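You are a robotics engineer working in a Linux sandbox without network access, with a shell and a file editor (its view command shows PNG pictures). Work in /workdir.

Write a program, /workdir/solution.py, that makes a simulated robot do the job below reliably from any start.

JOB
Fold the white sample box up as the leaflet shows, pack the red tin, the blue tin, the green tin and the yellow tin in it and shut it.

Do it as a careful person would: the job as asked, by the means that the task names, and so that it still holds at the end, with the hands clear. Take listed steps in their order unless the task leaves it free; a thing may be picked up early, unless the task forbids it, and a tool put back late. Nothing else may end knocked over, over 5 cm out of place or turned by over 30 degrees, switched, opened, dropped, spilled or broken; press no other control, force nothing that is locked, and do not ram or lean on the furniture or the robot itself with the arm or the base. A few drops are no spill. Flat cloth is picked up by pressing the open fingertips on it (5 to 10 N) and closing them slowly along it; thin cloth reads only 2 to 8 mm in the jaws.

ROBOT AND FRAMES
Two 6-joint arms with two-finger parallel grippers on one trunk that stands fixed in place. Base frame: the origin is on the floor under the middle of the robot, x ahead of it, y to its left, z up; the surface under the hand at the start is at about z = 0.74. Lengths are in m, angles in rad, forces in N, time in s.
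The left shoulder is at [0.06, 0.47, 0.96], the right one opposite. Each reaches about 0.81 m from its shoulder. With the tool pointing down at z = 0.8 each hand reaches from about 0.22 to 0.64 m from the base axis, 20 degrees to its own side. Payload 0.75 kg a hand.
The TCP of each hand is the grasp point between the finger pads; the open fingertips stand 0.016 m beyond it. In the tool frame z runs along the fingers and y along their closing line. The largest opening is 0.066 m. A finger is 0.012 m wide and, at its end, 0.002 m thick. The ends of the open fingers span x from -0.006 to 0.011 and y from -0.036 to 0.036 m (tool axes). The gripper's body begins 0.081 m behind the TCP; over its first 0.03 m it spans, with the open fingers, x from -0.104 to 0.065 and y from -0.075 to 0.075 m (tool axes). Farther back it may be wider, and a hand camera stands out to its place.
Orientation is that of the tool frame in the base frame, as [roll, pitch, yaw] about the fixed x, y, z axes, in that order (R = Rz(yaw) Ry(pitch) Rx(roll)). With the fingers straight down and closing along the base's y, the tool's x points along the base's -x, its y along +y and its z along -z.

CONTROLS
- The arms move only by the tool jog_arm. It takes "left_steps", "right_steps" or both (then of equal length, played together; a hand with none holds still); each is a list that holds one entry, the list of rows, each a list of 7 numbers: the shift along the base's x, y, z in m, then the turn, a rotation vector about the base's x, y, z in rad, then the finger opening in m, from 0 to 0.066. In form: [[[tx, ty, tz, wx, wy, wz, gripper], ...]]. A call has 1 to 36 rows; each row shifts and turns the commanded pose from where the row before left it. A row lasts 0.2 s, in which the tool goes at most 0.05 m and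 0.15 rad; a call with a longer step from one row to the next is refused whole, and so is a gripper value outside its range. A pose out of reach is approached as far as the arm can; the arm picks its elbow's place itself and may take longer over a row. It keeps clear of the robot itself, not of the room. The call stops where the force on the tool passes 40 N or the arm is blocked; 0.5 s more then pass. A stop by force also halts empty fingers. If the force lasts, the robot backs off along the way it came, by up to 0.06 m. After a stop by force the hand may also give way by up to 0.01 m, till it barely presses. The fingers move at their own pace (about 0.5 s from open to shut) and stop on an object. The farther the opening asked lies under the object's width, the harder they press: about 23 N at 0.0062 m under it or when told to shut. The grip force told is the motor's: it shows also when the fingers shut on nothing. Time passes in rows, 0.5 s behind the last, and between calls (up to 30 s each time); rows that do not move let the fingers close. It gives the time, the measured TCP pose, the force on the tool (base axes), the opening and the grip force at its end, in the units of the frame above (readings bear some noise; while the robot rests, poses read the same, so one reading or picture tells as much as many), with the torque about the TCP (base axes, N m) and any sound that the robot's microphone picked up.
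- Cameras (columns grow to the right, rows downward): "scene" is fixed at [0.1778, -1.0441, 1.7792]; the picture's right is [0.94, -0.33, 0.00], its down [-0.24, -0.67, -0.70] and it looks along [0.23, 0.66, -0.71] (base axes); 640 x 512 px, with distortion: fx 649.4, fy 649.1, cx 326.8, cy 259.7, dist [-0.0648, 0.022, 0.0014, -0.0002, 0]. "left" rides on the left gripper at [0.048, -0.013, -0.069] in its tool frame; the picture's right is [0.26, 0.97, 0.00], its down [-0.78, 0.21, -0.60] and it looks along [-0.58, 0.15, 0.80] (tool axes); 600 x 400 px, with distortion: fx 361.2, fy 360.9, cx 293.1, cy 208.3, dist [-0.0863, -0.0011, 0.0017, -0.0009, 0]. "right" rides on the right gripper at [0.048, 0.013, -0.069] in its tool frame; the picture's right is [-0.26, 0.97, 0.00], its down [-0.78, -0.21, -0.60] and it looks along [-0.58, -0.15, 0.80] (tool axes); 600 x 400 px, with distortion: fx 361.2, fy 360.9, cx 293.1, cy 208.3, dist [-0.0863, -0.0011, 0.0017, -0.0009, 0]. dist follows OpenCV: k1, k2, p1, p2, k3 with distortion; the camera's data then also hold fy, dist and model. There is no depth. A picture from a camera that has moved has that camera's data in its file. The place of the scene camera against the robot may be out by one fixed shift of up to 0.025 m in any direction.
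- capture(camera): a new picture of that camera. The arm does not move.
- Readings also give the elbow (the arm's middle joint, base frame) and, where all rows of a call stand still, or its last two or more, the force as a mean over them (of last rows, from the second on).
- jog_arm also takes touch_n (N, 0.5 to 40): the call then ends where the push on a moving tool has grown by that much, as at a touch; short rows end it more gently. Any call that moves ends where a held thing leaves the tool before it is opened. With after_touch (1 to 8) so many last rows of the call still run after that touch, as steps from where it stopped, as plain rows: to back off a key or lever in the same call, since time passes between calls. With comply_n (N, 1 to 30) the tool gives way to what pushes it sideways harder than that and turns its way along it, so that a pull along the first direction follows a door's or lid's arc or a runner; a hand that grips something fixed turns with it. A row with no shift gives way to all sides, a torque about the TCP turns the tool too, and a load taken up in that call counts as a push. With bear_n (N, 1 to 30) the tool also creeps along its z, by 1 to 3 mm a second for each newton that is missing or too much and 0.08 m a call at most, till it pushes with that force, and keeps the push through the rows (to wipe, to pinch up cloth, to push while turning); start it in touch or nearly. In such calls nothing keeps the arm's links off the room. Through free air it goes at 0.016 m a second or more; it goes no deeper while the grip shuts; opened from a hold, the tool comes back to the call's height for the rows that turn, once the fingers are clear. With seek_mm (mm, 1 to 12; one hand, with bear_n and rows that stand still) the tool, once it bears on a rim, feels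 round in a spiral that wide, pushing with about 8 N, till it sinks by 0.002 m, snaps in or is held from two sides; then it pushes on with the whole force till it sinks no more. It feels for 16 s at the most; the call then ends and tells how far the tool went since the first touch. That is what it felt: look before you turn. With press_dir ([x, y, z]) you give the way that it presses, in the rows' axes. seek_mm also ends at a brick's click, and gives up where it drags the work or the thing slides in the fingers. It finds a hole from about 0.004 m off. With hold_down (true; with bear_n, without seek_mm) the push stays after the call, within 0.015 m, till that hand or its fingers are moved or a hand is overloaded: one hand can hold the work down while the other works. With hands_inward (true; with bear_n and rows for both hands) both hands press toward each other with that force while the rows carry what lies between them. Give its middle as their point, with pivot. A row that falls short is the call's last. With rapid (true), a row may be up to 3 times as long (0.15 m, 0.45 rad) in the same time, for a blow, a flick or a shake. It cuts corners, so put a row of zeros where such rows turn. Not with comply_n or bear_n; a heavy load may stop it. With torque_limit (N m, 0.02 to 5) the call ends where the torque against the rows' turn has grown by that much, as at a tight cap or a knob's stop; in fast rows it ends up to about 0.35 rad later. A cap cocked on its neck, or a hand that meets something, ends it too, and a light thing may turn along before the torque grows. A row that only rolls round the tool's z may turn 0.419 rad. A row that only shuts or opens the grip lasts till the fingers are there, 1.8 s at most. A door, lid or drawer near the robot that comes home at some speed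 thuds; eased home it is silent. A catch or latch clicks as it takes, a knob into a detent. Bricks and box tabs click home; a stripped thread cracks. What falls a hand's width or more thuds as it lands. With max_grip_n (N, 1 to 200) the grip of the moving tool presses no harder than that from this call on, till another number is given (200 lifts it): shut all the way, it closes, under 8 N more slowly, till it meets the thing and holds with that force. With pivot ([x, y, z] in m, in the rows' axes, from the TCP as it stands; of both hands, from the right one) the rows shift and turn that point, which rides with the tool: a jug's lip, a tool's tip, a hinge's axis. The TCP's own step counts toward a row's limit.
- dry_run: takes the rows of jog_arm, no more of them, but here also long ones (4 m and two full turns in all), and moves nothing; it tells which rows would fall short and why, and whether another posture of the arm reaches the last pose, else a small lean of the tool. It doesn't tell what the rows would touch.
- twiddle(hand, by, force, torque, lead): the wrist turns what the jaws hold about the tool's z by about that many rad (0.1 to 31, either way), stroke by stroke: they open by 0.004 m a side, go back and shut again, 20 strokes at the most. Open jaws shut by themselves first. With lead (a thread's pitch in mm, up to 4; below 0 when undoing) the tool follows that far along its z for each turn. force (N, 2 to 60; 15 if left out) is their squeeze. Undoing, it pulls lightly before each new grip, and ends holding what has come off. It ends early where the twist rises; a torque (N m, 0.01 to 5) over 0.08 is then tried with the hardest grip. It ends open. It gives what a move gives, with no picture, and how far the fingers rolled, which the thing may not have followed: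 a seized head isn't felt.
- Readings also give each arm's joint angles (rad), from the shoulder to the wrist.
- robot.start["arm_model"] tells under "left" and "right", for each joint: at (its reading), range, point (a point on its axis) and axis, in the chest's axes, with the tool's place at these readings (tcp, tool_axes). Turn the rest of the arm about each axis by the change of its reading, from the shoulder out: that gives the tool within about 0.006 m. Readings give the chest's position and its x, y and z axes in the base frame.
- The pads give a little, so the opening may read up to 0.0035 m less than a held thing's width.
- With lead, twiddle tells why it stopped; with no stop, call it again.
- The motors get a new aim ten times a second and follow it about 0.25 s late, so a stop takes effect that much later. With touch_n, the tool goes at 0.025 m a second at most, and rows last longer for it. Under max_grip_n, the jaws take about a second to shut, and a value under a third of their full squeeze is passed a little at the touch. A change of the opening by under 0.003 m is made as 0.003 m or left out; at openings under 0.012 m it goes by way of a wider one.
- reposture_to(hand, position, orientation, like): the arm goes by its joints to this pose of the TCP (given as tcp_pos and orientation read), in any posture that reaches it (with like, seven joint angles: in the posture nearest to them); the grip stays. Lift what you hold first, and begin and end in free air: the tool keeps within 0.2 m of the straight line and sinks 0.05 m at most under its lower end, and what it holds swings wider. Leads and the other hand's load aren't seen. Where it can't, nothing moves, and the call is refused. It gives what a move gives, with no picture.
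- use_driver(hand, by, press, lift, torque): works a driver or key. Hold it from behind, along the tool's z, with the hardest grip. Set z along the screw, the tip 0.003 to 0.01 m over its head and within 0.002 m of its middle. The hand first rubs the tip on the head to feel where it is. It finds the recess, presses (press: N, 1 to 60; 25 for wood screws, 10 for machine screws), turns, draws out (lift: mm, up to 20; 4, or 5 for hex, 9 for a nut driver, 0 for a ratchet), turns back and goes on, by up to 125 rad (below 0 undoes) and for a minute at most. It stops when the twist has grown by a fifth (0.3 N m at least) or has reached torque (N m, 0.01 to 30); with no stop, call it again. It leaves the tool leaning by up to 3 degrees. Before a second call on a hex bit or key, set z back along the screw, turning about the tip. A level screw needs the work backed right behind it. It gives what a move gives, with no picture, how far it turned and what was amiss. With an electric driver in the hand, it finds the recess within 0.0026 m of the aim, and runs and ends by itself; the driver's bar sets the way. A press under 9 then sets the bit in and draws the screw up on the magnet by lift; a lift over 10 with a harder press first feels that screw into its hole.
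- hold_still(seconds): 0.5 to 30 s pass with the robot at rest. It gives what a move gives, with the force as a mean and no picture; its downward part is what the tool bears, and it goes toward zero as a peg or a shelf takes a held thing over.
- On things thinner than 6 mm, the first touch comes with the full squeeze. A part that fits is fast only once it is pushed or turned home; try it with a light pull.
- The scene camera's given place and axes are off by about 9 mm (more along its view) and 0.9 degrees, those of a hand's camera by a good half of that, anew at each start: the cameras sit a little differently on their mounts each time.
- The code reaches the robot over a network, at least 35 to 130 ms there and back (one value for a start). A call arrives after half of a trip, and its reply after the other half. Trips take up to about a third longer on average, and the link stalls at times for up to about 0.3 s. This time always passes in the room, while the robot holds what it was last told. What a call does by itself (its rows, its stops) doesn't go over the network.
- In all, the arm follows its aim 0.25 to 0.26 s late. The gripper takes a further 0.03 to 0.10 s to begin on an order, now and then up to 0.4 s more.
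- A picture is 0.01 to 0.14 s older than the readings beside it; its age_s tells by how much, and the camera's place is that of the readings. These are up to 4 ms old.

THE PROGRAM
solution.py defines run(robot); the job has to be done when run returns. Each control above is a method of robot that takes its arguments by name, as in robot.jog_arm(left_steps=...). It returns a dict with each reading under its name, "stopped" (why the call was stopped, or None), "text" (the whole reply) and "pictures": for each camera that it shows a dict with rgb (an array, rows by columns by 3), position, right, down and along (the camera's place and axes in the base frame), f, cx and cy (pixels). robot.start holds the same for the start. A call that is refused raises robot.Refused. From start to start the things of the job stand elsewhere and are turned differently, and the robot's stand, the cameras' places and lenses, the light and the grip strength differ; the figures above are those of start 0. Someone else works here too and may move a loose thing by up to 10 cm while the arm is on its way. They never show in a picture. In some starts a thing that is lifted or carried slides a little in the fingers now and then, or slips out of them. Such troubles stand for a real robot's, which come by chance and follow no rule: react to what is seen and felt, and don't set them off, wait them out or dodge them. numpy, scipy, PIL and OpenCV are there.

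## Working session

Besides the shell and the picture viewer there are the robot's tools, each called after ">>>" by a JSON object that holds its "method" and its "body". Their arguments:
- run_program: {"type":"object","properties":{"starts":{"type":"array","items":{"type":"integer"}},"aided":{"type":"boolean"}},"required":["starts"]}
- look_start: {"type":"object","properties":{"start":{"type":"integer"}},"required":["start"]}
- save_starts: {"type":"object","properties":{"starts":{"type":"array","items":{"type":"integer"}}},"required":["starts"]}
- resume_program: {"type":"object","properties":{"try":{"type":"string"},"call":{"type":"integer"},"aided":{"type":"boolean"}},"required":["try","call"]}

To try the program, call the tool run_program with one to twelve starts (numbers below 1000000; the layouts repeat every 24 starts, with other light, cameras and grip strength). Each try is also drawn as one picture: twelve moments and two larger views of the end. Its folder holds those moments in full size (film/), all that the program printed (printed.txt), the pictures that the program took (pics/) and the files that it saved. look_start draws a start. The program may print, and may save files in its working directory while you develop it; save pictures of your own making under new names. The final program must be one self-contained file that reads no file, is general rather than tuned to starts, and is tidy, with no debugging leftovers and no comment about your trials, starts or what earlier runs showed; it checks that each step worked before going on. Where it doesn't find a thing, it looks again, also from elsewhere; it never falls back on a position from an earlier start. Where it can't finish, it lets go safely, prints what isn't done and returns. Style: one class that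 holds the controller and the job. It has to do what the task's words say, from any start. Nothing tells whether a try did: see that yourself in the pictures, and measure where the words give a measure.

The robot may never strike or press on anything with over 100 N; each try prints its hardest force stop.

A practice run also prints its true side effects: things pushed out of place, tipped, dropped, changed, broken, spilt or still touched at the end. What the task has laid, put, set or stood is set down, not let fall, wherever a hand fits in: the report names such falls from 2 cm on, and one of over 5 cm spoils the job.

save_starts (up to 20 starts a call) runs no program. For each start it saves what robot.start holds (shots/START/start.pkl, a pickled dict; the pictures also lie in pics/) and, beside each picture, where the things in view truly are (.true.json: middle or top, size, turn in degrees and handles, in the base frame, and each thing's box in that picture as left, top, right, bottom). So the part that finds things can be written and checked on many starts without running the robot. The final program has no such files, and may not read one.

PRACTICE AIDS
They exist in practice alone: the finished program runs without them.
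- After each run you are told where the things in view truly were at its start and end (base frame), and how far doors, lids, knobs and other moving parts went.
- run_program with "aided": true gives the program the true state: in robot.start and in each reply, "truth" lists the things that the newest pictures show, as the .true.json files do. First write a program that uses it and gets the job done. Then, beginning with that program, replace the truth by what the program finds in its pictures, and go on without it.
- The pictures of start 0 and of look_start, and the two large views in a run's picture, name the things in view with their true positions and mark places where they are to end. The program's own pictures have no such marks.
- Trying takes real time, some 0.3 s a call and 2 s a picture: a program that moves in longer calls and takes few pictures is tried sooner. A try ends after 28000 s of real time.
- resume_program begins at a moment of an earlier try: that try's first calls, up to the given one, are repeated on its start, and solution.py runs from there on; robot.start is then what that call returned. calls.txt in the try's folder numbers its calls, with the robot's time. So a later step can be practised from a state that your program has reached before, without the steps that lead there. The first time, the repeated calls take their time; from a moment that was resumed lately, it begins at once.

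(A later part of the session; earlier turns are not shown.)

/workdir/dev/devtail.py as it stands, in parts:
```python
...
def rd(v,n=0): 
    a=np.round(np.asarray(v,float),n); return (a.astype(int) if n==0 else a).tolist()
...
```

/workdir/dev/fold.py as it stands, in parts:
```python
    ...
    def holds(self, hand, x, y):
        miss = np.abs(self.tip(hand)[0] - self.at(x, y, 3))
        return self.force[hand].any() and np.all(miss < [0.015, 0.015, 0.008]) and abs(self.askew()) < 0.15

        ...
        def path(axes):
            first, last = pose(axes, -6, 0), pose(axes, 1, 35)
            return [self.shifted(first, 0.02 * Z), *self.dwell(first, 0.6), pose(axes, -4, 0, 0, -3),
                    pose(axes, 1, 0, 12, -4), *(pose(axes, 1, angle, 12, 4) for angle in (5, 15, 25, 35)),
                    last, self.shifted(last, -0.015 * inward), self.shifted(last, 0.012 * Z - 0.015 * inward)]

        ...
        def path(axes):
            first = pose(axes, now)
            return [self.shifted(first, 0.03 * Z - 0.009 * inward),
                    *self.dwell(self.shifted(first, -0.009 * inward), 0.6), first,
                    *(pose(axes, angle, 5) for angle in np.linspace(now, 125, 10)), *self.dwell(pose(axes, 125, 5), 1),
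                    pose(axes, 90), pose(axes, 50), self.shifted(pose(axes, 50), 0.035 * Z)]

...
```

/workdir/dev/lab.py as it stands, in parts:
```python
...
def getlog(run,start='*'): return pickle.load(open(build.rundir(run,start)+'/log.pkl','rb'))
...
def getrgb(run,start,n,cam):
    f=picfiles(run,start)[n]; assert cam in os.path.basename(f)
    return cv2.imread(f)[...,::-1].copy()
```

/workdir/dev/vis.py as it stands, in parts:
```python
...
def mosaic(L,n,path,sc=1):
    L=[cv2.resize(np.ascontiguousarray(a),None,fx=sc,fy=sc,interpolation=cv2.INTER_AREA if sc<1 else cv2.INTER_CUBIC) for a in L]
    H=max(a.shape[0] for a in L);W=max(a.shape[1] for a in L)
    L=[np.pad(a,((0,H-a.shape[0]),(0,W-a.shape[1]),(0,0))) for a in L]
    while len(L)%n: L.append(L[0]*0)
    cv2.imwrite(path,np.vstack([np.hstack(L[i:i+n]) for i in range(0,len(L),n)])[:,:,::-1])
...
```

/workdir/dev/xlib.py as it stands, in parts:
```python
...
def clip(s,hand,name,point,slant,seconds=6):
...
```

```bash
cd /workdir && cat dev/devtail.py dev/lab.py dev/show.py dev/build.py dev/f.sh dev/n.sh dev/xa.py dev/fake.py; ls runs | tail -20
```

```text
import pickle, copy, time, traceback, base64, zlib
np.set_printoptions(suppress=True, linewidth=200, precision=4)
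def rd(v,n=0): 
    a=np.round(np.asarray(v,float),n); return (a.astype(int) if n==0 else a).tolist()
T0=time.time(); MAXSTOP=4; SPLIT=0; HALT=False; CHEAT=False; VIEWS=1
NOSTATE=('robot','log','states','names','parents','creases','outlines','carries','edge_point','edge_out','edge_panel','edge_crease','card_point','card_panel','notes')
TN={'left side':'side left','right side':'side right','left front ear':'front ear left','right front ear':'front ear right','left back ear':'back ear left','right back ear':'back ear right','front wall':'front','wall top':'rim','inner wall':'inner','back wall':'back','lid':'lid','left lid wing':'wing left','right lid wing':'wing right','tuck flap':'flap','lid flap':'flap'}
SHORT={'side left':'sL','side right':'sR','front ear left':'feL','front ear right':'feR','back ear left':'beL','back ear right':'beR','wing left':'wL','wing right':'wR'}
class Dev(BoxPacker):
    def __init__(s,robot):
        s.log={}; s.states={}; s.n=0; s.notes=[]; s.tr={}
        if STATE:
            st=pickle.loads(zlib.decompress(base64.b64decode(STATE)))
            class R: start=st['reading']
            super().__init__(R); s.robot=robot; s.__dict__.update(st)
            if 'left_tcp_pos' in robot.start:
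                d=max(np.abs(np.array(robot.start[h+'_tcp_pos'])-s.reading[h+'_tcp_pos']).max() for h in HANDS)
                if d>0.0005: print('resume differs',d)
                s.reading=robot.start
        else: super().__init__(robot)
        s.log[s.n]=('start',{},dict(robot.start,pictures={})); s.eat(robot.start)
    def eat(s,r):
        for t in r.get('truth',[]): s.tr[t['name'].replace('white sample box ','')]=dict(t,n=s.n)
    def keep(s):
        st={k:v for k,v in s.__dict__.items() if k not in NOSTATE}
        st['reading']={k:v for k,v in s.reading.items() if k not in('pictures','arm_model','text')}
        s.states[s.n]=copy.deepcopy(st)
    def mark(s,name):
        s.keep(); print(f'== {name} @{s.n} t={s.reading["time_s"]:.0f}')
    def note(s,*a): s.notes.append(f'{s.n}: '+' '.join(map(str,a)))
    def call(s,name,**k):
        r=super().call(name,**k); s.n+=1; s.log[s.n]=(name,k,dict(r,pictures={c:dict(p,rgb=None) for c,p in r.get('pictures',{}).items()})); s.eat(r); s.keep()
        if name!='capture': s.note(*[f"{h[0]}{rd(s.inbox(s.tip(h)[0]))} e{rd((s.tip(h)[0]-s.tip(h,s.goal[h])[0])@s.box_axes*1000)} g{r[h+'_grip_width']*1000:.0f} F{np.linalg.norm(r[h+'_wrist_force']):.0f}" for h in HANDS if h+'_steps' in k],s.truth(),'<'+[f.name for f in traceback.extract_stack() if f.name not in('call','drive','move','press','play','work','perform')][-1])
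        for key in r:
            if 'reach' in key: print(s.n,key,r[key])
        if r['stopped']:
            (s.note if 'held thing' in r['stopped'] and not s.carrying else print)(s.n,'STOP',r['stopped'][11:60])
            s.stops=getattr(s,'stops',0)+('held thing' not in r['stopped'])
            if s.stops>MAXSTOP: raise SystemError('stops')
            if HALT and 'held thing' not in r['stopped']: raise SystemError('stop')
        for key in r:
            if 'sound' in key or 'heard' in key: print(s.n,key,r[key])
        return r
    def refit(s,view):
        if not CHEAT: return super().refit(view)
        s.use_truth(); s.views=getattr(s,'views',0)+1
        return s.views>=(VIEWS if s.touched else 1)
    def look(s,hand,*a,**k):
        s.views=0; s.acted=s.n; super().look(hand,*a,**k)
    def snap(s,hand):
        v=super().snap(hand); s.note('snap',hand,'touched',s.touched); return v
    def work(s,hand,poses,*a,**k):
        if not SPLIT:
            for i in range(10,len(poses)-1):
                if poses[i] is poses[i-10] and poses[i+1] is not poses[i]: super().work(hand,poses[:i-3],*a,**k); return super().work(hand,poses[i:],*a,**k)
            return super().work(hand,poses,*a,**k)
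        for i in range(0,len(poses),SPLIT): r=super().work(hand,poses[i:i+SPLIT],*a,**k)
        return r
    def choose(s,hand,wishes,path,moving=None,*a,**k):
        try: return super().choose(hand,wishes,path,moving,*a,**k)
        except Unfinished:
            o=OTHER[hand]
            for A in(wishes[0],wishes[0]*[-1,-1,1]):
                T=[]
                for p in path(A):
                    grip=p[2]; q=s.joints_for(hand,*p[:2]); T.append([*np.degrees(np.minimum(q-JOINT_LOW,JOINT_HIGH-q)),1000*s.room_gap(s.hand_points(p[:2],grip)[1]),1000*s.hand_distance(s.card_points(moving),p[:2],grip)[1],1000*s.arm_gap({hand:q,o:s.joints(o)},{hand:grip,o:s.grip[o]})])
                print('  why (joints, room, card, arm):',rd(np.min(T,0)),'at',rd(np.argmin(T,0)))
            raise
    def find_cloth(s,views):
        c,a=super().find_cloth(views); s.note('cloth',len(c),(a<0.004).sum(),rd(a.min()*1000) if len(a) else '',rd(c[a.argmin()]*1000) if len(a) else ''); return c,a
    def sight_tins(s,v):
        r=super().sight_tins(v); s.note('tins',[(c,rd((s.tins[c]-s.tr[c+' tin']['centre'][:2])*1000)) for c in r if c+' tin' in s.tr]); return r
    def scene(s): s.call('capture',camera='scene')
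    def inbox(s,p): return (p-s.box_place)@s.box_axes*1000+[0,0,1.5]
    def truth(s):
        b=s.tr.get('white sample box')
        if not b: return ''
        return f"box {rd(np.array(b['centre'])*1000)} y{b['yaw']:.0f} t{b['tilt']:.0f} "+' '.join(f"{SHORT.get(TN.get(k,k),TN.get(k,k))}{'' if t['n']==s.n else '?'}={t['now']:.0f}" for k,t in s.tr.items() if 'now' in t and abs(t['now'])>=1)
    def tell(s,name='',*hands):
        print(s.n,name,*[f"{h[0]}{rd(s.inbox(s.tip(h)[0]),1)} e{rd((s.tip(h)[0]-s.tip(h,s.goal[h])[0])@s.box_axes*1000,1)}" for h in hands],s.truth())
    def use_truth(s):
        for k,t in s.tr.items():
            if k in TN and t['n']>=getattr(s,'acted',0): s.expect({TN[k]:t['now']})
        p,y=s.true_pose(); d,dy,c=getattr(s,'gauge',(np.array([.0028,-.0023,0]),-0.006,np.array([.433,.072,0])))
        s.box_place=c+s.turn(Z*dy)@(p-c)+d; s.box_place[2]=TABLE+CARD/2; s.box_axes=s.turn(Z*(y+dy))
    def true_pose(s):
        b=s.tr['white sample box']; P=[(np.zeros(3),b['centre'])]+[(s.creases[s.names.index(TN[k])][0],t['pivot']) for k,t in s.tr.items() if k in('left side','right side','front wall','back wall') and t['n']==b['n']]
        a,w=np.array(P).transpose(1,0,2); a0,w0=a-a.mean(0),w-w.mean(0); y0=np.radians(b['yaw'])
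        y=np.arctan2((a0[:,0]*w0[:,1]-a0[:,1]*w0[:,0]).sum()+0.003*np.sin(y0),(a0*w0)[:,:2].sum()+0.003*np.cos(y0))
        return w.mean(0)-s.turn(Z*y)@a.mean(0),y
    def sight_blank(s,v):
        r=super().sight_blank(v); s.note('sight',r,len(v.get('marks',[[]])[0])); return r
    def calibrate(s,views):
        r=super().calibrate(views); s.note('calib',rd(r,2))
        if s.tr: p,y=s.true_pose(); s.gauge=(s.box_place-p,s.box_yaw()-y,p); s.note('gauge',s.gauge)
        for h in HANDS: s.note(h,rd(np.degrees(s.calibration[h][:6]),1),rd(s.calibration[h][6:]*1000,1))
        return r
    def save(s):
        pickle.dump(s.log,open('log.pkl','wb')); pickle.dump(s.states,open('states.pkl','wb')); open('notes.txt','w').write('\n'.join(s.notes)+'\n')
def job(s,first=0,last=99):
    for i,step in enumerate(s.steps()):
        if first<=i<=last:
            s.keep(); name=getattr(step,'__name__',None) or step.func.__name__+str(step.args); s.note('STEP',i,name,round(time.time()-T0),round(time.process_time())); s.marks=getattr(s,'marks','')+f' {i}@{s.n}'
            step()
        if i>=last: break
def run(robot):
    s=Dev(robot)
    try: exp(s)
    except Exception: print('\n'.join(l for l in traceback.format_exc().split('\n') if not l.startswith('    ')).replace('\n  File "solution.py", line','')[-300:])
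    finally: print(getattr(s,'marks','')); s.tell(); s.mark('end'); s.save()
import sys,pickle,numpy as np,cv2
sys.path.insert(0,'/workdir/dev')
import build
from vis import mosaic
STATE=''
exec(compile(build.source()+open(build.D+'devtail.py').read(),'/workdir/solution.py','exec'))
def getlog(run,start='*'): return pickle.load(open(build.rundir(run,start)+'/log.pkl','rb'))
def getstates(run,start='*'): return pickle.load(open(build.rundir(run,start)+'/states.pkl','rb'))
def getdev(run,n,start='*'):
    st=getstates(run,start)[n]
    class R: start=st['reading']
    s=Dev(R); s.__dict__.update(st); return s
def pics(run,start='*',lo=0,hi=9999,cams=None):
    out=[]
    for n,(name,k,r) in getlog(run,start).items():
        if name=='capture' and lo<=n<=hi and (not cams or k['camera'][0] in cams):
            im=r['pictures'][k['camera']]['rgb']; im=getrgb(run,start,n,k['camera']) if im is None else im.copy(); cv2.putText(im,f"{n} {k['camera']}",(5,20),0,0.7,(255,0,0),2); out.append(im)
    return out


import functools,glob,os
@functools.lru_cache(64)
def picfiles(run,start='*'):
    caps=[n for n,(name,k,r) in getlog(run,start).items() if name=='capture']
    fs=sorted(glob.glob(build.rundir(run,start)+'/pics/*.png'),key=lambda f:int(os.path.basename(f).split('_')[0]))
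    return dict(zip(caps,fs[-len(caps):]))
def getrgb(run,start,n,cam):
    f=picfiles(run,start)[n]; assert cam in os.path.basename(f)
    return cv2.imread(f)[...,::-1].copy()
import sys; sys.path.insert(0,'/workdir/dev')
from lab import *
a=sys.argv[1:]
run,_,st=a[0].partition('_')
P=pics(run,st or '*',int(a[1]) if len(a)>1 else 0,int(a[2]) if len(a)>2 else 9999,a[3] if len(a)>3 else None)
n=int(a[4]) if len(a)>4 else 3
mosaic(P,min(n,len(P)),'/workdir/v/a.png',float(a[5]) if len(a)>5 else 1)
import sys,glob,pickle,base64,zlib,os
D=os.path.dirname(os.path.abspath(__file__))+'/'
PARTS=['core.py','plan.py','see.py','job.py','fold.py','pack.py']
def source(): return ''.join(open(D+p).read() for p in PARTS)
def rundir(run,start='*'): return sorted(glob.glob(f'/workdir/runs/{int(run):03d}_start{start}'))[0]
if __name__=='__main__':
    state=''
    if len(sys.argv)>2:
        st=pickle.load(open(rundir(sys.argv[2],sys.argv[3])+'/states.pkl','rb'))[int(sys.argv[4])]
        state=base64.b64encode(zlib.compress(pickle.dumps(st))).decode()
    src=source()+open(D+'devtail.py').read()+open(D+sys.argv[1]+'.py').read()+f'STATE={state!r}\n'
    compile(src,'solution.py','exec'); open('/workdir/solution.py','w').write(src)
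#!/bin/bash
python3 /workdir/dev/fake.py "$@" 2>&1 | grep -e why -e Unf -e '!!' -e Error -e ==
#!/bin/bash
# notes of the last run, without travel lines and unchanged noise
cat $(ls -d /workdir/runs/* | tail -1)/notes.txt | grep -v '<travel' | sed -E "s/ (${1:-zz})\??=-?[0-9]+//g"
def exp(s):
    global CHEAT,VIEWS; CHEAT=True; VIEWS=2
    job(s)
"""dry test of an experiment with an ideal robot (no pictures)"""
import sys,pickle,numpy as np
from scipy.spatial.transform import Rotation as Ro
G={}; exec(compile(open('/workdir/solution.py').read(),'/workdir/solution.py','exec'),G)
class Fake:
    class Refused(Exception): pass
    def __init__(s): s.start={} if G['STATE'] else pickle.load(open('/workdir/shots/%s/start.pkl'%(sys.argv[1:] or ['7'])[0],'rb')); s.t=0
    def reply(s):
        r={'stopped':None,'text':'','time_s':s.t}; s.d.clicks=2
        for h in G['HANDS']:
            _,_,p,A,_=s.d.links(h,s.d.goal[h]); r[h+'_tcp_pos']=p; r[h+'_orientation']=Ro.from_matrix(A).as_euler('xyz'); r[h+'_grip_width']=s.d.grip[h]; r[h+'_joint angles']=[0]*7
            r[h+'_mean force']=r[h+'_wrist_torque']=r[h+'_wrist_force']=[0,0,0]
            if s.d.joint_room(s.d.goal[h])<0: print('   !! joint room',h,s.d.goal[h])
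            g=s.d.room_gap(s.d.hand_points(s.d.tip(h,s.d.goal[h]),0)[1])
            if g<0.003: print('   !! room',h,round(g,4),s.d.n,G['rd'](s.d.inbox(s.d.tip(h,s.d.goal[h])[0])))
        gap=s.d.arm_gap(s.d.goal,s.d.grip)
        if gap<0.004: print('   !! arm gap',round(gap,3),s.d.n)
        return r
    def jog_arm(s,**k): s.t+=0.6+0.2*len((k.get('left_steps') or k.get('right_steps'))[0]); return s.reply()
    def reposture_to(s,**k): return s.reply()
    def dry_run(s,**k): return {'text':''}
    def hold_still(s,**k): return s.reply()
    def capture(s,camera): return {'stopped':None,'pictures':PICS}
PICS=pickle.load(open('/workdir/shots/7/start.pkl','rb'))['pictures']
f=Fake(); d=G['Dev'](f); f.d=d
if not G['STATE']:
    import json,glob
    K=(sys.argv[1:] or ['7'])[0]
    B=[t for fn in glob.glob(f'/workdir/shots/{K}/pics/*.true.json') for t in (lambda j:j if isinstance(j,list) else j.get('things',j))(json.load(open(fn))) if t['name']=='white sample box'][0]
    def sight(v):
        if d.box_place[0]==0: d.box_place=np.r_[B['centre'][:2],.7415]; d.box_axes=d.turn([0,0,np.radians(B['yaw'])])
        return True
    def cloth(s,views):
        y={'2':60,'5':-80,'11':70,'15':40,'16':180,'20':100,'22':60}.get(K)
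        s.cl=getattr(s,'cl',0)+1
        if y is None or s.cl>1: return np.zeros((0,3)),np.zeros(0)
        return np.array([s.at(x,y,3) for x in(125,130,160)]),np.array([-.005,0,.03])
    G['Dev'].find_cloth=cloth
    G['Dev'].sight_blank=lambda s,v:sight(v); G['Dev'].calibrate=lambda s,v:[1]
G['Dev'].refit=lambda *a,**k:True
TY=float((sys.argv[2:] or [-.24])[0]); TX=float((sys.argv[3:] or [.4])[0])
def st(s,v):
    for i,c in enumerate(G['TINS']): s.tins.setdefault(c,np.array([TX+.078*i,TY]))
    return list(G['TINS'])
G['Dev'].sight_tins=st; G['Dev'].has_tin=lambda s:True
if G['STATE'] and d.tr and getattr(d,'cheat',True): d.use_truth()
G['Dev'].use_truth=lambda *a,**k:None
try: G['exp'](d)
finally: print('==',getattr(d,'marks',''),d.n,round(f.t))
038_start7
039_start7
040_start7
041_start7
042_start7
043_start7
044_start7
045_start7
046_start7
047_start0
047_start17
047_start2
047_start7
048_start0
048_start13
048_start16
048_start17
048_start2
048_start22
048_start5
```

```bash
cd /workdir && for s in 0 22; do echo "--- $s"; grep -v '<travel' runs/048_start$s/notes.txt | grep -v -e 'sight' -e snap | cut -c1-200 | tail -32; done
```

```text
--- 0
0: STEP 0 get_ready 0 0
1: box [427, 19, 741] y24 t0  <take_over
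2: box [427, 19, 741] y24 t0  <take_over
35: calib [0.97, 0.97, 0.99, 0.95, 0.98, 0.97, 0.98, 0.96, 0.99, 0.91, 0.96]
35: gauge (array([-0.0042, -0.0016,  0.0005]), np.float64(-0.00030023683687663283), array([0.4274, 0.0194, 0.741 ]))
35: left [-1.0, 0.2, 0.1, 1.5, -0.6, -2.7] [-0.8, 0.9, 0.9, -0.4, -1.4, -8.9, 3.9, 10.0, 5.0, 3.6, -4.2]
35: right [-0.6, -0.3, 0.6, 1.7, 0.7, -1.2] [0.8, -0.9, 1.5, 0.0, 1.4, -1.1, 1.6, -0.4, -2.8, -0.5, -1.9]
35: STEP 1 lay_out 90 7
37: tins [('red', [-4, -2]), ('blue', [-4, -2]), ('green', [-4, -2]), ('yellow', [-5, -3])]
37: STEP 2 bring_blank 96 7
44: l[18, 132, 6] e[-7, -1, -56] g0 F27 r[-41, -36, 6] e[7, -5, -56] g0 F18 box [420, 2, 742] y13 t0  <slide_box
45: l[27, 135, 61] e[1, 2, -1] g0 F8 r[-48, -30, 60] e[0, 1, -2] g0 F9 box [421, 3, 742] y11 t0  <slide_box
52: l[5, 152, 30] e[0, 2, -32] g0 F16 r[-31, -27, 30] e[-1, -1, -32] g0 F16 box [420, 3, 742] y10 t0  <slide_box
53: l[6, 153, 60] e[0, 2, -2] g0 F11 r[-30, -25, 61] e[0, 0, -1] g0 F8 box [420, 3, 742] y10 t0  <slide_box
60: l[4, 152, 39] e[1, 2, -23] g0 F17 r[-30, -28, 40] e[-2, -1, -22] g0 F13 box [419, 3, 742] y9 t0  <slide_box
61: l[4, 153, 59] e[1, 2, -3] g0 F10 r[-29, -27, 61] e[0, 0, -1] g0 F8 box [419, 3, 742] y9 t0  <slide_box
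68: l[2, 153, 49] e[0, 3, -13] g0 F10 r[-28, -28, 52] e[-1, 0, -10] g0 F9 box [417, 3, 742] y8 t0  <slide_box
69: l[2, 153, 59] e[0, 3, -3] g0 F10 r[-29, -27, 61] e[-2, 1, -1] g0 F9 box [417, 3, 742] y8 t0  <slide_box
76: l[1, 152, 60] e[1, 2, -2] g0 F9 r[-26, -27, 62] e[-1, 1, 0] g0 F9 box [416, 2, 742] y7 t0  <slide_box
--- 22
0: STEP 0 get_ready 0 1
1: box [439, 20, 745] y-29 t1 back=-1 <take_over
2: box [439, 20, 745] y-29 t1 back=-1 <take_over
33: calib [0.92, 0.92, 0.95, 0.98, 1.0, 0.89, 0.96, 0.87, 0.94, 0.93, 0.92]
33: gauge (array([-0.0019,  0.0012, -0.0033]), np.float64(0.005132714554549889), array([0.439 , 0.0198, 0.7448]))
33: left [1.5, -0.2, 0.3, -4.3, 0.1, -0.3] [1.0, 2.6, 0.7, -3.7, 10.5, 1.2, 3.4, 1.0, 13.4, 2.6, -1.3]
33: right [0.5, 0.2, -0.5, -0.0, -1.1, 1.5] [-1.0, -2.6, -2.7, 9.0, 12.5, -3.3, -0.1, 3.9, -3.5, -7.4, 1.8]
33: STEP 1 lay_out 82 7
35: tins [('red', [-1, 1]), ('blue', [0, 2]), ('green', [-2, 3]), ('yellow', [-3, 4])]
35: STEP 2 bring_blank 88 7
42: l[-68, 103, 3] e[31, 16, -59] g0 F18 r[-9, -67, 2] e[4, 4, -60] g0 F16 box [406, -3, 742] y-18 t0 beR?=-5 sR=6 <slide_box
43: l[-101, 86, 58] e[-2, -1, -4] g0 F10 r[-16, -70, 58] e[-3, 0, -4] g0 F8 box [397, -5, 743] y-15 t1 beR?=-5 sR=2 <slide_box
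50: l[-43, 144, 57] e[-1, 0, -5] g0 F10 r[3, -31, 59] e[-1, 0, -3] g0 F8 box [401, -6, 743] y-15 t1 sR=2 <slide_box
57: l[-46, 144, 56] e[-1, 0, -6] g0 F9 r[-1, -32, 60] e[-2, -1, -2] g0 F8 box [402, -6, 742] y-13 t0 beR?=-1 sR=2 <slide_box
64: l[-42, 145, 56] e[0, 0, -6] g0 F10 r[-4, -30, 60] e[-3, 1, -2] g0 F9 box [396, -9, 742] y-11 t0 sR=2 <slide_box
71: l[-32, 150, 57] e[-1, 0, -5] g0 F10 r[2, -27, 61] e[-1, 0, -1] g0 F9 box [399, -8, 742] y-10 t0 sR=2 <slide_box
```

```bash
cd /workdir
for s in 16 2; do echo "--- $s"; grep -v '<travel' runs/048_start$s/notes.txt | grep -v -e 'sight' -e snap -e take_over | sed -E "s/ (beL|beR|feL|feR)\??=-?[0-9]+//g" | cut -c1-170 ; done | head -120
```

```text
--- 16
0: STEP 0 get_ready 0 0
31: calib [0.95, 0.97, 0.95, 0.97, 0.95, 0.97, 0.96, 0.93, 0.98, 0.98, 0.93]
31: gauge (array([ 0.0011,  0.0006, -0.0007]), np.float64(-0.0009589982589541801), array([0.4056, 0.0616, 0.7422]))
31: left [0.8, -1.0, 0.5, -2.7, -0.8, -4.5] [-0.3, 1.7, -5.2, 1.4, 3.4, -0.9, 8.0, 3.5, -0.5, 7.2, -8.7]
31: right [-1.4, 0.8, -0.5, 3.9, 0.3, -1.9] [0.3, -1.7, 3.2, 3.3, 3.4, 1.5, -1.2, 1.6, -3.8, 10.8, -1.9]
31: STEP 1 lay_out 79 7
33: tins [('red', [-2, 0]), ('blue', [0, 1]), ('green', [0, 1]), ('yellow', [-1, 1])]
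33: STEP 2 bring_blank 87 7
40: l[-28, 98, 4] e[42, 50, -58] g0 F17 r[40, -69, 4] e[-19, 9, -58] g0 F16 box [396, 18, 741] y-29 t0  <slide_box
41: l[-70, 46, 61] e[-1, -1, -1] g0 F10 r[61, -80, 59] e[2, -1, -3] g0 F9 box [384, 3, 742] y-18 t0  <slide_box
48: l[-38, 136, 41] e[-2, 0, -21] g0 F13 r[18, -37, 37] e[0, -2, -25] g0 F11 box [390, -2, 742] y-9 t0 wR?=1 <slide_box
49: l[-37, 135, 62] e[-1, -1, 0] g0 F8 r[21, -35, 59] e[2, 0, -3] g0 F9 box [390, -2, 742] y-9 t0 wR?=1 <slide_box
56: l[-24, 144, 61] e[-2, -1, -1] g0 F9 r[7, -32, 61] e[1, 0, -1] g0 F8 box [392, -4, 742] y-7 t0 wR?=1 <slide_box
63: l[-20, 146, 62] e[0, -1, 0] g0 F8 r[4, -33, 59] e[1, -2, -3] g0 F8 box [394, -5, 742] y-6 t0 wR?=1 <slide_box
72: cloth 2727 0 49 [578, 14, 743]
113: calib [0.86, 0.98, 0.99, 0.96, 0.91, 0.98, 0.85, 0.99, 0.87, 0.93, 0.97, 0.87, 0.93, 0.97, 1.0, 0.91, 0.97, 0.98]
113: gauge (array([ 0.0001, -0.0004, -0.0003]), np.float64(-0.0009852688562402012), array([ 0.3938, -0.0046,  0.7418]))
113: left [0.3, -0.4, 0.1, -2.6, -0.8, -5.1] [-0.4, 3.4, -3.2, 0.9, -3.8, -1.2, 7.3, 3.5, -3.6, 8.9, -8.8]
113: right [-1.1, 0.4, -0.2, 3.6, 0.3, -1.4] [0.4, -3.4, 0.3, 0.4, -5.1, 1.7, -0.8, 2.0, -2.2, 6.1, -2.3]
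113: STEP 3 lift_side('right',) 322 21
120: l[-18, 149, 62] e[0, 0, 0] g0 F8 r[2, -31, 59] e[1, -1, -3] g0 F9 box [394, -4, 742] y-4 t0 wR=1 <slide_box
127: l[-14, 147, 63] e[0, -1, 1] g0 F8 r[2, -32, 60] e[2, -1, -2] g0 F10 box [393, -5, 742] y-3 t0 wR=1 <slide_box
132: l[1, -51, 7] e[1, -1, 5] g0 F15 box [394, -6, 741] y-3 t0 wR?=1 <hold
133: l[1, -52, 6] e[1, -2, 4] g0 F28 box [394, -7, 741] y-3 t0 wR?=1 <hold
137: l[0, -53, 6] e[1, -4, 4] g0 F21 r[110, -51, 37] e[3, -1, -3] g66 F14 box [394, -9, 741] y-4 t0 sR=7 wR?=1 <pry_side
138: l[0, -53, 6] e[1, -4, 4] g0 F20 r[110, -51, 40] e[4, -1, 0] g66 F18 box [394, -9, 741] y-4 t0 sR=7 wR?=1 <pry_side
144: l[1, -51, 6] e[1, -4, 4] g0 F19 r[108, -52, 35] e[2, -1, -5] g66 F15 box [394, -9, 741] y-4 t0 sR=15 wR?=1 <pry_side
145: l[1, -51, 6] e[1, -4, 4] g0 F19 r[108, -52, 37] e[1, -1, -3] g66 F8 box [394, -9, 741] y-4 t0 sR=15 wR?=1 <pry_side
149: STEP 4 lift_side('left',) 431 23
153: l[0, -51, 6] e[0, -4, 4] g0 F25 r[-107, -53, 32] e[-1, -3, -8] g66 F16 box [394, -9, 741] y-3 t0 sR=15 wR?=1 <pry_side
154: l[0, -51, 6] e[0, -4, 4] g0 F24 r[-107, -51, 37] e[-1, -1, -3] g66 F10 box [394, -9, 741] y-3 t0 sR=15 wR?=1 <pry_side
160: l[-1, -50, 6] e[0, -4, 4] g0 F22 r[-109, -55, 31] e[-3, -4, -8] g66 F12 box [395, -9, 741] y-2 t0 sR=15 wR?=1 <pry_side
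161: l[-1, -50, 6] e[0, -4, 4] g0 F22 r[-109, -53, 35] e[-3, -3, -4] g66 F10 box [395, -9, 741] y-2 t0 sR=15 wR?=1 <pry_side
168: l[-3, -51, 6] e[0, -4, 4] g0 F24 r[-110, -54, 33] e[-4, -3, -8] g66 F13 box [397, -10, 741] y1 t0 sR=15 wR?=1 <pry_side
169: l[-3, -51, 6] e[0, -4, 4] g0 F23 r[-110, -54, 36] e[-4, -3, -4] g66 F12 box [397, -10, 741] y1 t0 sR=15 wR?=1 <pry_side
175: l[-7, -49, 6] e[0, -4, 4] g0 F22 r[-110, -54, 34] e[-4, -2, -7] g66 F15 box [400, -10, 741] y4 t0 sR=15 wR?=1 <pry_side
176: l[-7, -49, 6] e[0, -4, 4] g0 F23 r[-110, -54, 36] e[-4, -2, -5] g66 F15 box [400, -10, 741] y4 t0 sR=15 wR?=1 <pry_side
183: l[-13, -48, 6] e[-1, -3, 4] g0 F31 r[-111, -54, 31] e[-5, -2, -9] g66 F15 box [405, -9, 741] y7 t0 sR=15 wR?=1 <pry_side
184: l[-13, -48, 6] e[-1, -3, 4] g0 F32 r[-112, -54, 36] e[-6, -3, -5] g66 F12 box [405, -9, 741] y7 t0 sR=15 wR?=1 <pry_side
191: l[-22, -45, 75] e[-2, -1, 3] g0 F7 box [405, -9, 742] y7 t0 sR=15 wR?=1 <lift_off
197: l[6, 158, 61] e[0, 3, -1] g0 F8 r[-19, -25, 57] e[-3, -1, -5] g0 F9 box [401, -6, 742] y5 t0 sR?=15 wR=1 <slide_box
204: l[5, 151, 62] e[3, -1, 0] g0 F9 r[-15, -30, 58] e[-4, -2, -4] g0 F9 box [401, -5, 742] y4 t0 sR?=15 wR=1 <slide_box
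209: l[2, -51, 7] e[2, -1, 5] g0 F14 box [401, -5, 742] y4 t0 sR=15 wR?=1 <hold
210: l[2, -52, 6] e[2, -2, 4] g0 F22 box [401, -6, 741] y4 t0 sR=15 wR?=1 <hold
--- 2
0: STEP 0 get_ready 0 0
64: calib [0.87, 0.97, 0.95, 0.96, 0.99, 0.86, 0.92, 0.95, 0.97, 0.94, 0.91]
64: gauge (array([-0.0072, -0.0007, -0.0039]), np.float64(0.003610905395844702), array([ 0.471 , -0.0588,  0.7454]))
64: left [-0.4, 0.6, -0.1, 0.6, 0.6, 2.4] [-0.0, -1.7, 2.4, -4.2, 10.9, 7.1, 2.4, -1.0, -2.3, 0.5, 2.5]
64: right [0.4, 0.5, 0.0, -1.7, 1.4, 1.8] [0.0, 1.7, 0.4, 3.2, 6.7, -5.2, 4.8, -4.8, 9.2, 3.0, 1.4]
64: STEP 1 lay_out 158 13
66: tins [('red', [-9, -1]), ('blue', [-9, 0]), ('green', [-10, 0]), ('yellow', [-13, 0])]
66: STEP 2 bring_blank 163 13
73: l[-64, 201, 3] e[22, 2, -59] g0 F13 r[-54, 18, 1] e[20, -1, -61] g0 F16 box [421, -9, 742] y-1 t0 sL=1 back=-2 wL=1 lid=1 rim=1 sR=4 <slide_box
74: l[-88, 197, 61] e[-1, -2, -1] g0 F9 r[-74, 21, 58] e[0, 1, -4] g0 F8 box [403, -10, 743] y-2 t1 sL=1 back=-2 wL=1 lid=1 rim=1 sR=2 <slide_box
83: cloth 2704 47 -13 [514, 78, 743]
88: r[-20, 52, 4] e[0, 2, 2] g0 F15 box [393, -27, 743] y-10 t1 sL=1 wL=1 rim?=1 sR=2 <hold
89: r[-20, 52, 2] e[0, 2, 0] g0 F20 box [393, -27, 742] y-10 t0 sL=1 wL=1 rim?=1 sR=6 <hold
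91: l[209, 86, 52] e[3, 2, -11] g0 F8 r[-20, 53, 2] e[0, 3, 0] g0 F24 box [392, -27, 742] y-11 t0 sL=1 wL=1 rim?=1 sR=7 <free_blank
92: l[209, 85, 62] e[3, 1, -1] g0 F8 r[-20, 53, 2] e[0, 3, 0] g0 F24 box [391, -27, 742] y-11 t0 sL=1 wL=1 rim?=1 sR=7 <free_blank
94: r[-21, 51, 70] e[-1, 1, -2] g0 F8 box [392, -27, 743] y-10 t1 sL=1 wL=1 rim=1 sR=2 <lift_off
101: cloth 2631 47 -18 [510, 38, 743]
107: l[2, 150, 3] e[24, -22, -59] g0 F4 r[-1, -25, 2] e[-9, -20, -60] g0 F12 box [387, -25, 742] y-12 t0 sL=1 back=-1 wL=1 rim=1 wR=1 sR=5 <slide_box
117: cloth 2169 21 -9 [518, 58, 743]
123: l[-22, 145, 61] e[-1, 0, -1] g0 F8 r[-8, -32, 61] e[0, 2, -1] g0 F9 box [404, -4, 743] y-2 t1 sL=1 back=-1 wL=1 lid=1 rim=1 wR=1 sR=2 <slide_box
128: r[-21, 51, 5] e[-1, 1, 3] g0 F14 box [404, -4, 743] y-2 t1 sL=1 back=-1 wL=1 lid=1 rim=1 wR?=1 sR=2 <hold
129: r[-21, 51, 2] e[-1, 1, 0] g0 F25 box [402, -6, 741] y-5 t0 sL=1 wL=1 rim=1 wR?=1 sR=6 <hold
131: l[204, 73, 52] e[2, 1, -11] g0 F7 r[-21, 52, 2] e[-1, 2, 0] g0 F24 box [403, -6, 741] y-5 t0 sL=1 wL=1 rim?=1 wR=1 sR=6 <free_blank
132: l[204, 73, 62] e[2, 1, -1] g0 F8 r[-21, 52, 2] e[-1, 2, 0] g0 F23 box [403, -6, 741] y-5 t0 sL=1 wL=1 rim?=1 wR=1 sR=6 <free_blank
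134: r[-20, 52, 72] e[0, 2, 0] g0 F9 box [403, -5, 743] y-4 t1 sL=1 wL=1 rim=1 wR?=1 sR=2 <lift_off
141: cloth 2698 15 -9 [518, 62, 743]
147: l[-13, 151, 62] e[0, 0, 0] g0 F8 r[-4, -28, 61] e[-2, 1, -1] g0 F8 box [405, -4, 743] y-2 t1 sL=1 back=-1 wL=1 rim=1 wR=1 sR=2 <slide_box
152: r[-21, 52, 5] e[-1, 2, 3] g0 F16 box [405, -4, 743] y-2 t1 sL=1 back=-1 wL=1 rim=1 wR?=1 sR=2 <hold
153: r[-21, 52, 2] e[-1, 2, 0] g0 F21 box [407, 0, 741] y1 t0 sL=1 wL=1 rim=1 wR?=1 sR=5 <hold
155: l[206, 70, 52] e[1, 1, -11] g0 F8 r[-20, 52, 2] e[0, 2, 0] g0 F22 box [407, 0, 741] y1 t0 sL=1 wL?=1 rim=1 wR?=1 sR=4 <free_blank
156: l[207, 69, 63] e[3, 0, 0] g0 F8 r[-20, 52, 2] e[0, 2, 0] g0 F21 box [407, 0, 741] y1 t0 sL=1 wL?=1 rim=1 wR?=1 sR=4 <free_blank
158: r[-21, 52, 72] e[-1, 2, 0] g0 F11 box [408, 0, 742] y2 t1 sL=1 wL=1 rim=1 wR?=1 sR=2 <lift_off
199: calib [0.94, 0.79, 0.97, 0.86, 0.88, 0.94, 1.0, 0.86, 0.98, 0.87, 0.68, 0.78, 0.96, 0.87, 0.96, 0.85, 0.54]
199: gauge (array([-0.0085, -0.0027, -0.0007]), np.float64(-0.005987743913553369), array([0.4082, 0.0004, 0.7422]))
199: left [-1.1, -0.2, -0.1, 0.8, 0.5, 2.3] [0.0, 0.8, 0.1, 2.8, 6.9, 6.0, 2.8, -1.3, 2.8, 6.5, 0.8]
199: right [1.1, 0.8, 0.0, -2.3, 1.1, 2.9] [-0.0, -0.8, 8.2, -5.2, 0.3, -5.4, 4.2, -4.4, 0.2, 2.1, 2.2]
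199: calib [0.94, 0.79, 0.97, 0.86, 0.88, 0.94, 1.0, 0.86, 0.98, 0.87, 0.74, 0.8, 0.96, 0.87, 0.98, 0.86]
199: gauge (array([-0.0087, -0.0024, -0.0007]), np.float64(-0.006478187701090144), array([0.4082, 0.0004, 0.7422]))
199: left [-1.1, -0.2, -0.1, 0.8, 0.5, 2.3] [0.0, 1.3, 0.1, 2.8, 7.0, 6.0, 2.8, -1.3, 2.8, 6.5, 0.8]
199: right [1.2, 0.7, -0.1, -2.3, 1.2, 3.1] [-0.0, -1.3, 7.3, -6.1, 2.2, -5.7, 4.4, -4.5, 2.2, 3.5, 1.8]
199: calib [0.94, 0.79, 0.97, 0.86, 0.88, 0.94, 1.0, 0.86, 0.98, 0.87, 0.8, 0.96, 0.95, 0.99, 0.86]
199: gauge (array([-0.0114, -0.005 , -0.0007]), np.float64(-0.011964306279511096), array([0.4082, 0.0004, 0.7422]))
199: left [-1.4, -0.2, -0.1, 0.8, 0.5, 2.3] [-0.1, 0.6, 0.1, 2.8, 6.9, 6.0, 2.8, -1.3, 2.8, 6.5, 0.8]
199: right [1.3, -0.2, 1.0, -2.5, 1.2, 3.5] [0.1, -0.6, 4.0, -5.0, -0.5, -5.4, 4.3, -5.1, 1.1, 4.0, 3.3]
199: calib [0.94, 0.97, 0.98, 0.89, 0.94, 1.0, 0.85, 0.98, 0.91, 0.8, 0.96, 0.95, 0.99, 0.86]
199: gauge (array([-0.0114, -0.0047, -0.0007]), np.float64(-0.01199928898464438), array([0.4082, 0.0004, 0.7422]))
199: left [-1.5, 0.4, -0.3, 0.9, 0.6, 2.2] [-0.1, 0.3, 1.6, 1.0, 3.1, 7.1, 2.7, -1.2, 1.8, 0.7, 2.7]
199: right [1.3, -0.2, 1.0, -2.5, 1.2, 3.5] [0.1, -0.3, 4.1, -5.0, -0.5, -5.4, 4.3, -5.1, 1.1, 4.0, 3.3]
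199: STEP 3 lift_side('right',) 1230 33
204: l[1, -52, 6] e[1, -2, 4] g0 F17 box [408, 2, 742] y3 t1 sL=1 wL?=1 rim=1 wR?=1 sR=2 <hold
205: l[2, -52, 5] e[2, -2, 3] g0 F23 box [408, 1, 742] y3 t0 sL=1 wL?=1 rim=1 wR?=1 sR=4 <hold
209: l[-1, -55, 5] e[0, -4, 3] g0 F5 r[96, -54, 17] e[-11, -3, -23] g66 F17 box [407, -1, 742] y3 t0 sL=1 wL?=1 rim=1 wR?=1 sR=4 <pry_side
212: l[0, -58, 8] e[1, -2, 1] g0 F9 r[100, -74, 59] e[0, 0, -2] g66 F25 box [413, -8, 746] y-3 t2 sL=1 back=-2 wL?=1 front=1 wR?=1 sR=6 <back_off
213: l[-4, -32, 47] e[0, 0, -1] g0 F18 box [414, -23, 745] y-9 t2 sL=1 back=-2 wL?=1 front=1 wR?=1 sR=6 <back_off
222: l[-42, 169, 40] e[-2, 0, -22] g0 F12 r[-12, -10, 38] e[-3, -1, -24] g0 F14 box [434, 31, 745] y0 t2 sL=1 back=-1 wL=2 front=1 wR?=1 sR?=6 <slide_box
223: l[-43, 167, 60] e[-3, -1, -2] g0 F8 r[-10, -8, 59] e[-2, 1, -3] g0 F9 box [434, 31, 745] y0 t2 sL=1 back=-1 wL=2 front=1 wR?=1 sR?=6 <slide_box
230: l[-34, 119, 30] e[-1, 0, -32] g0 F14 r[-33, -61, 29] e[-3, 1, -33] g0 F17 box [437, 26, 744] y10 t1 sL=1 back=-1 wR?=1 sR?=5 <slide_box
231: l[-33, 120, 60] e[-1, 1, -2] g0 F10 r[-32, -61, 61] e[-2, 0, -1] g0 F9 box [437, 27, 744] y10 t1 sL=1 back=-1 wR?=1 sR?=5 <slide_box
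238: l[-12, 126, 5] e[1, -1, -57] g0 F13 r[-39, -51, 7] e[4, -1, -55] g0 F9 box [415, 1, 743] y4 t1 sL=1 back=-4 wL=1 lid=3 wR=1 sR?=5 <slide_box
239: l[-14, 127, 60] e[-1, 0, -2] g0 F8 r[-45, -50, 60] e[-2, 0, -2] g0 F10 box [423, 34, 744] y15 t1 sL=1 back=-2 wL?=1 lid=1 front=1 wR=1 sR?=5 <slide_box
246: l[5, 118, 5] e[-2, -1, -57] g0 F23 r[-29, -59, 6] e[6, -2, -56] g0 F15 box [396, -7, 742] y-1 t0 sL?=1 back=-2 wL=1 lid=1 wR=1 sR=9 <slide_box
247: l[8, 119, 61] e[1, 0, -1] g0 F9 r[-35, -56, 61] e[-1, 1, -1] g0 F10 box [429, 47, 743] y22 t1 sL=1 back=-1 wL?=1 wR=1 sR?=9 <slide_box
254: l[5, 105, 5] e[-7, 0, -57] g0 F28 r[-41, -68, 6] e[11, -6, -56] g0 F17 box [423, 4, 743] y12 t1 sL=1 back=-4 wL=1 lid=3 front=1 wR=1 sR?=5 <slide_box
255: l[6, 105, 6] e[-7, -1, -56] g0 F2 r[-43, -67, 7] e[9, -5, -55] g0 F4 box [423, 5, 743] y12 t1 sL=1 back=-3 wL=1 lid=3 front=1 wR=1 sR?=5 <slide_box
258: l[7, 104, 8] e[1, -1, 2] g0 F7 r[-52, -86, 50] e[0, -1, -2] g12 F17 box [412, -2, 743] y8 t1 sL?=1 back=-2 wL=1 lid=1 wR=1 sR?=5 <back_off
259: l[8, 127, 50] e[-1, 0, -1] g0 F14 box [412, -2, 743] y8 t1 sL=1 back=-2 wL=1 lid=1 wR=1 sR?=5 <back_off
266: l[10, 153, 60] e[0, 1, -2] g0 F8 r[-13, -27, 61] e[-1, 0, -1] g0 F9 box [413, 6, 745] y9 t1 sL=1 back=-2 wL=1 lid=1 front=1 wR=1 sR?=6 <slide_box
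273: l[12, 144, 61] e[1, 0, -1] g0 F9 r[-16, -34, 60] e[-1, 0, -2] g0 F9 box [412, 5, 746] y7 t2 sL=1 back=-2 wL=1 lid=1 wR=1 sR?=6 <slide_box
280: l[6, 145, 61] e[0, 0, -1] g0 F8 r[-14, -34, 61] e[-2, 0, -1] g0 F9 box [341, 21, 745] y15 t2 sL?=1 wL?=1 wR=1 sR=5 <slide_box
287: l[39, 92, 5] e[-4, -2, -57] g0 F23 r[11, -84, 6] e[3, -2, -56] g0 F20 box [410, 1, 742] y5 t0 sL=1 back=-2 wL=1 lid=1 wR=1 sR?=5 <slide_box
288: l[44, 93, 62] e[1, -1, 0] g0 F8 r[9, -85, 62] e[1, -2, 0] g0 F8 box [409, 2, 743] y5 t1 sL=1 back=-2 wL=1 lid=1 wR=1 sR?=5 <slide_box
293: l[0, -52, 6] e[0, -2, 4] g0 F17 box [412, -7, 743] y0 t1 sL=1 back=-1 wL?=1 lid?=1 wR?=1 sR=6 <hold
294: l[1, -53, 5] e[1, -3, 3] g0 F23 box [412, -8, 742] y1 t0 sL=1 wL?=1 lid?=1 front=1 wR?=1 sR=10 <hold
296: STEP 4 lift_side('left',) 3138 39
```

```bash
cd /workdir && python3 dev/show.py 48_2 76 142 lr 4 0.6; grep -e snap runs/048_start2/notes.txt | awk -F: '$1>75 && $1<143' | wc -l
```

```text
17
```

View /workdir/v/a.png

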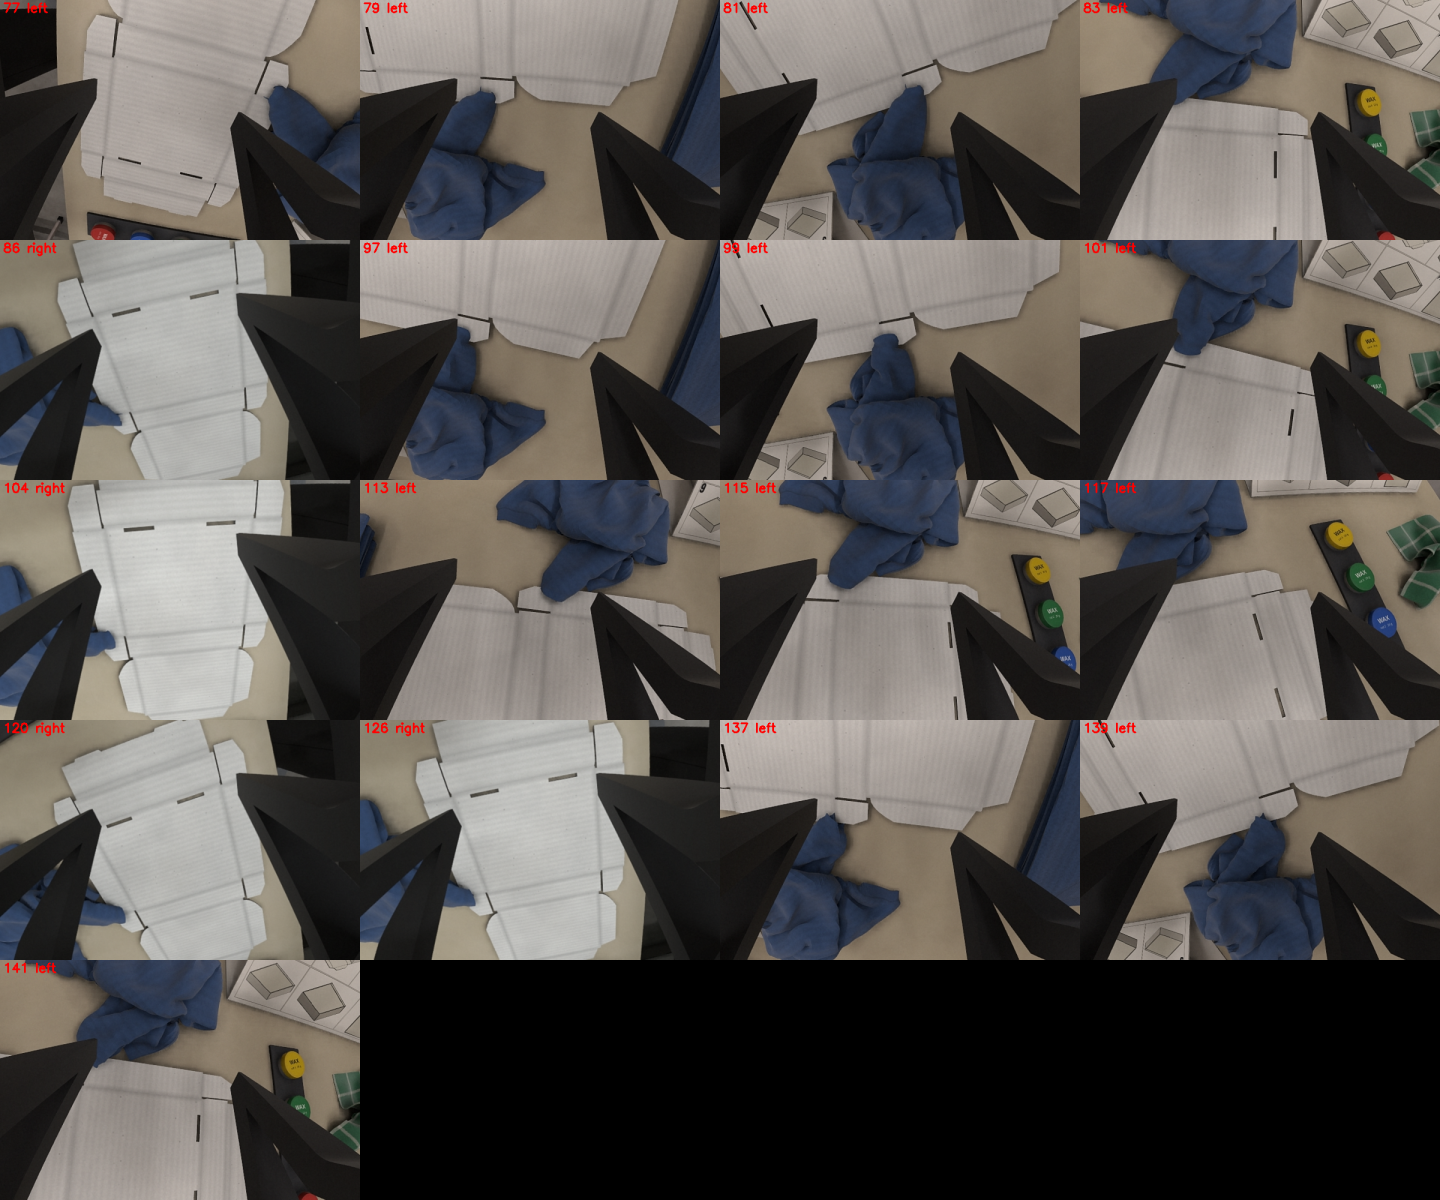

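```bash
cd /workdir
python3 - <<'EOF'
import sys; sys.path.insert(0,'/workdir/dev')
from lab import *
for st in (2,5,22):
    L=getlog(48,st); out=[]
    for n,(name,k,r) in L.items():
        if n>66: break
        b=[t for t in r.get('truth',[]) if t['name']=='white sample box']
        if b and n%6==0: out.append((n,rd(np.array(b[0]['centre'])*1000,1),round(b[0]['yaw'],1)))
    print(st,out)
print([t['name'] for t in L[3][2]['truth']])
EOF
grep -e sight -e calib runs/048_start2/notes.txt | head -34 | tr '\n' ' '; echo; grep -e sight -e calib runs/048_start5/notes.txt | tr '\n' ' '
python3 - <<'EOF'
import sys; sys.path.insert(0,'/workdir/dev')
from lab import *
ims=[]
for n,c in ((79,(200,170)),(81,(310,160)),(97,(160,170)),(99,(280,170)),(113,(320,190)),(137,(180,170))):
    im=getrgb(48,2,n,'left'); x,y=c; ims.append(cv2.resize(np.clip(im[y-60:y+60,x-80:x+80]*1.5,0,255).astype(np.uint8),None,fx=3,fy=3,interpolation=cv2.INTER_CUBIC))
mosaic(ims,3,'/workdir/v/a.png',1)
EOF
```

```text
2 [(0, [471.0, -59.0, 745.0], -4.0), (6, [471.0, -59.0, 745.0], -4.0), (12, [471.0, -59.0, 745.0], -4.0), (18, [471.0, -59.0, 745.0], -4.0), (24, [471.0, -59.0, 745.0], -4.0), (30, [471.0, -59.0, 745.0], -4.0), (36, [471.0, -59.0, 745.0], -4.0), (42, [471.0, -59.0, 745.0], -4.0), (48, [471.0, -59.0, 745.0], -4.0), (54, [471.0, -59.0, 745.0], -4.0), (60, [471.0, -59.0, 745.0], -4.0), (66, [471.0, -59.0, 745.0], -4.0)]
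5 [(0, [450.0, 19.0, 743.0], 19.0), (6, [450.0, 19.0, 743.0], 19.0), (12, [450.0, 19.0, 743.0], 19.0), (18, [450.0, 19.0, 743.0], 19.0), (24, [450.0, 19.0, 743.0], 19.0), (30, [450.0, 19.0, 743.0], 19.0)]
22 [(0, [439.0, 20.0, 745.0], -29.0), (6, [439.0, 20.0, 745.0], -29.0), (12, [439.0, 20.0, 745.0], -29.0), (18, [439.0, 20.0, 745.0], -29.0), (24, [439.0, 20.0, 745.0], -29.0), (30, [439.0, 20.0, 745.0], -29.0), (36, [439.0, 20.0, 745.0], -29.0), (42, [406.0, -3.0, 742.0], -18.0), (48, [397.0, -5.0, 743.0], -15.0), (54, [401.0, -6.0, 743.0], -15.0), (60, [402.0, -6.0, 742.0], -13.0), (66, [396.0, -9.0, 742.0], -11.0)]
['white sample box', 'red tin', 'white sample box inside', 'blue tin', 'green tin', 'yellow tin', 'white sample box left front ear', 'white sample box left side', 'green cloth', 'tin carrier', 'white sample box front wall', 'white sample box wall top', 'white sample box inner wall', 'white sample box left back ear', 'white sample box back wall', 'white sample box right front ear']
6: sight True 295 8: sight True 188 10: sight True 261 12: sight True 169 14: sight True 220 16: sight True 274 18: sight True 224 21: sight True 190 23: sight False 159 25: sight False 89 27: sight True 166 29: sight False 91 31: sight True 241 34: sight True 296 36: sight True 249 38: sight True 190 40: sight True 200 42: sight True 152 44: sight False 149 46: sight True 177 48: sight True 240 52: sight False 135 54: sight False 129 56: sight True 175 58: sight True 145 60: sight True 207 62: sight True 148 64: sight False 64 64: calib [0.87, 0.97, 0.95, 0.96, 0.99, 0.86, 0.92, 0.95, 0.97, 0.94, 0.91] 161: sight True 252 163: sight True 256 165: sight True 175 167: sight True 180 169: sight True 220 
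6: sight True 273 9: sight False 131 11: sight True 156 13: sight True 241 15: sight True 201 18: sight False 151 20: sight True 251 23: sight True 234 25: sight False 139 27: sight True 204 29: sight True 135 31: sight True 264 33: sight True 219 
```

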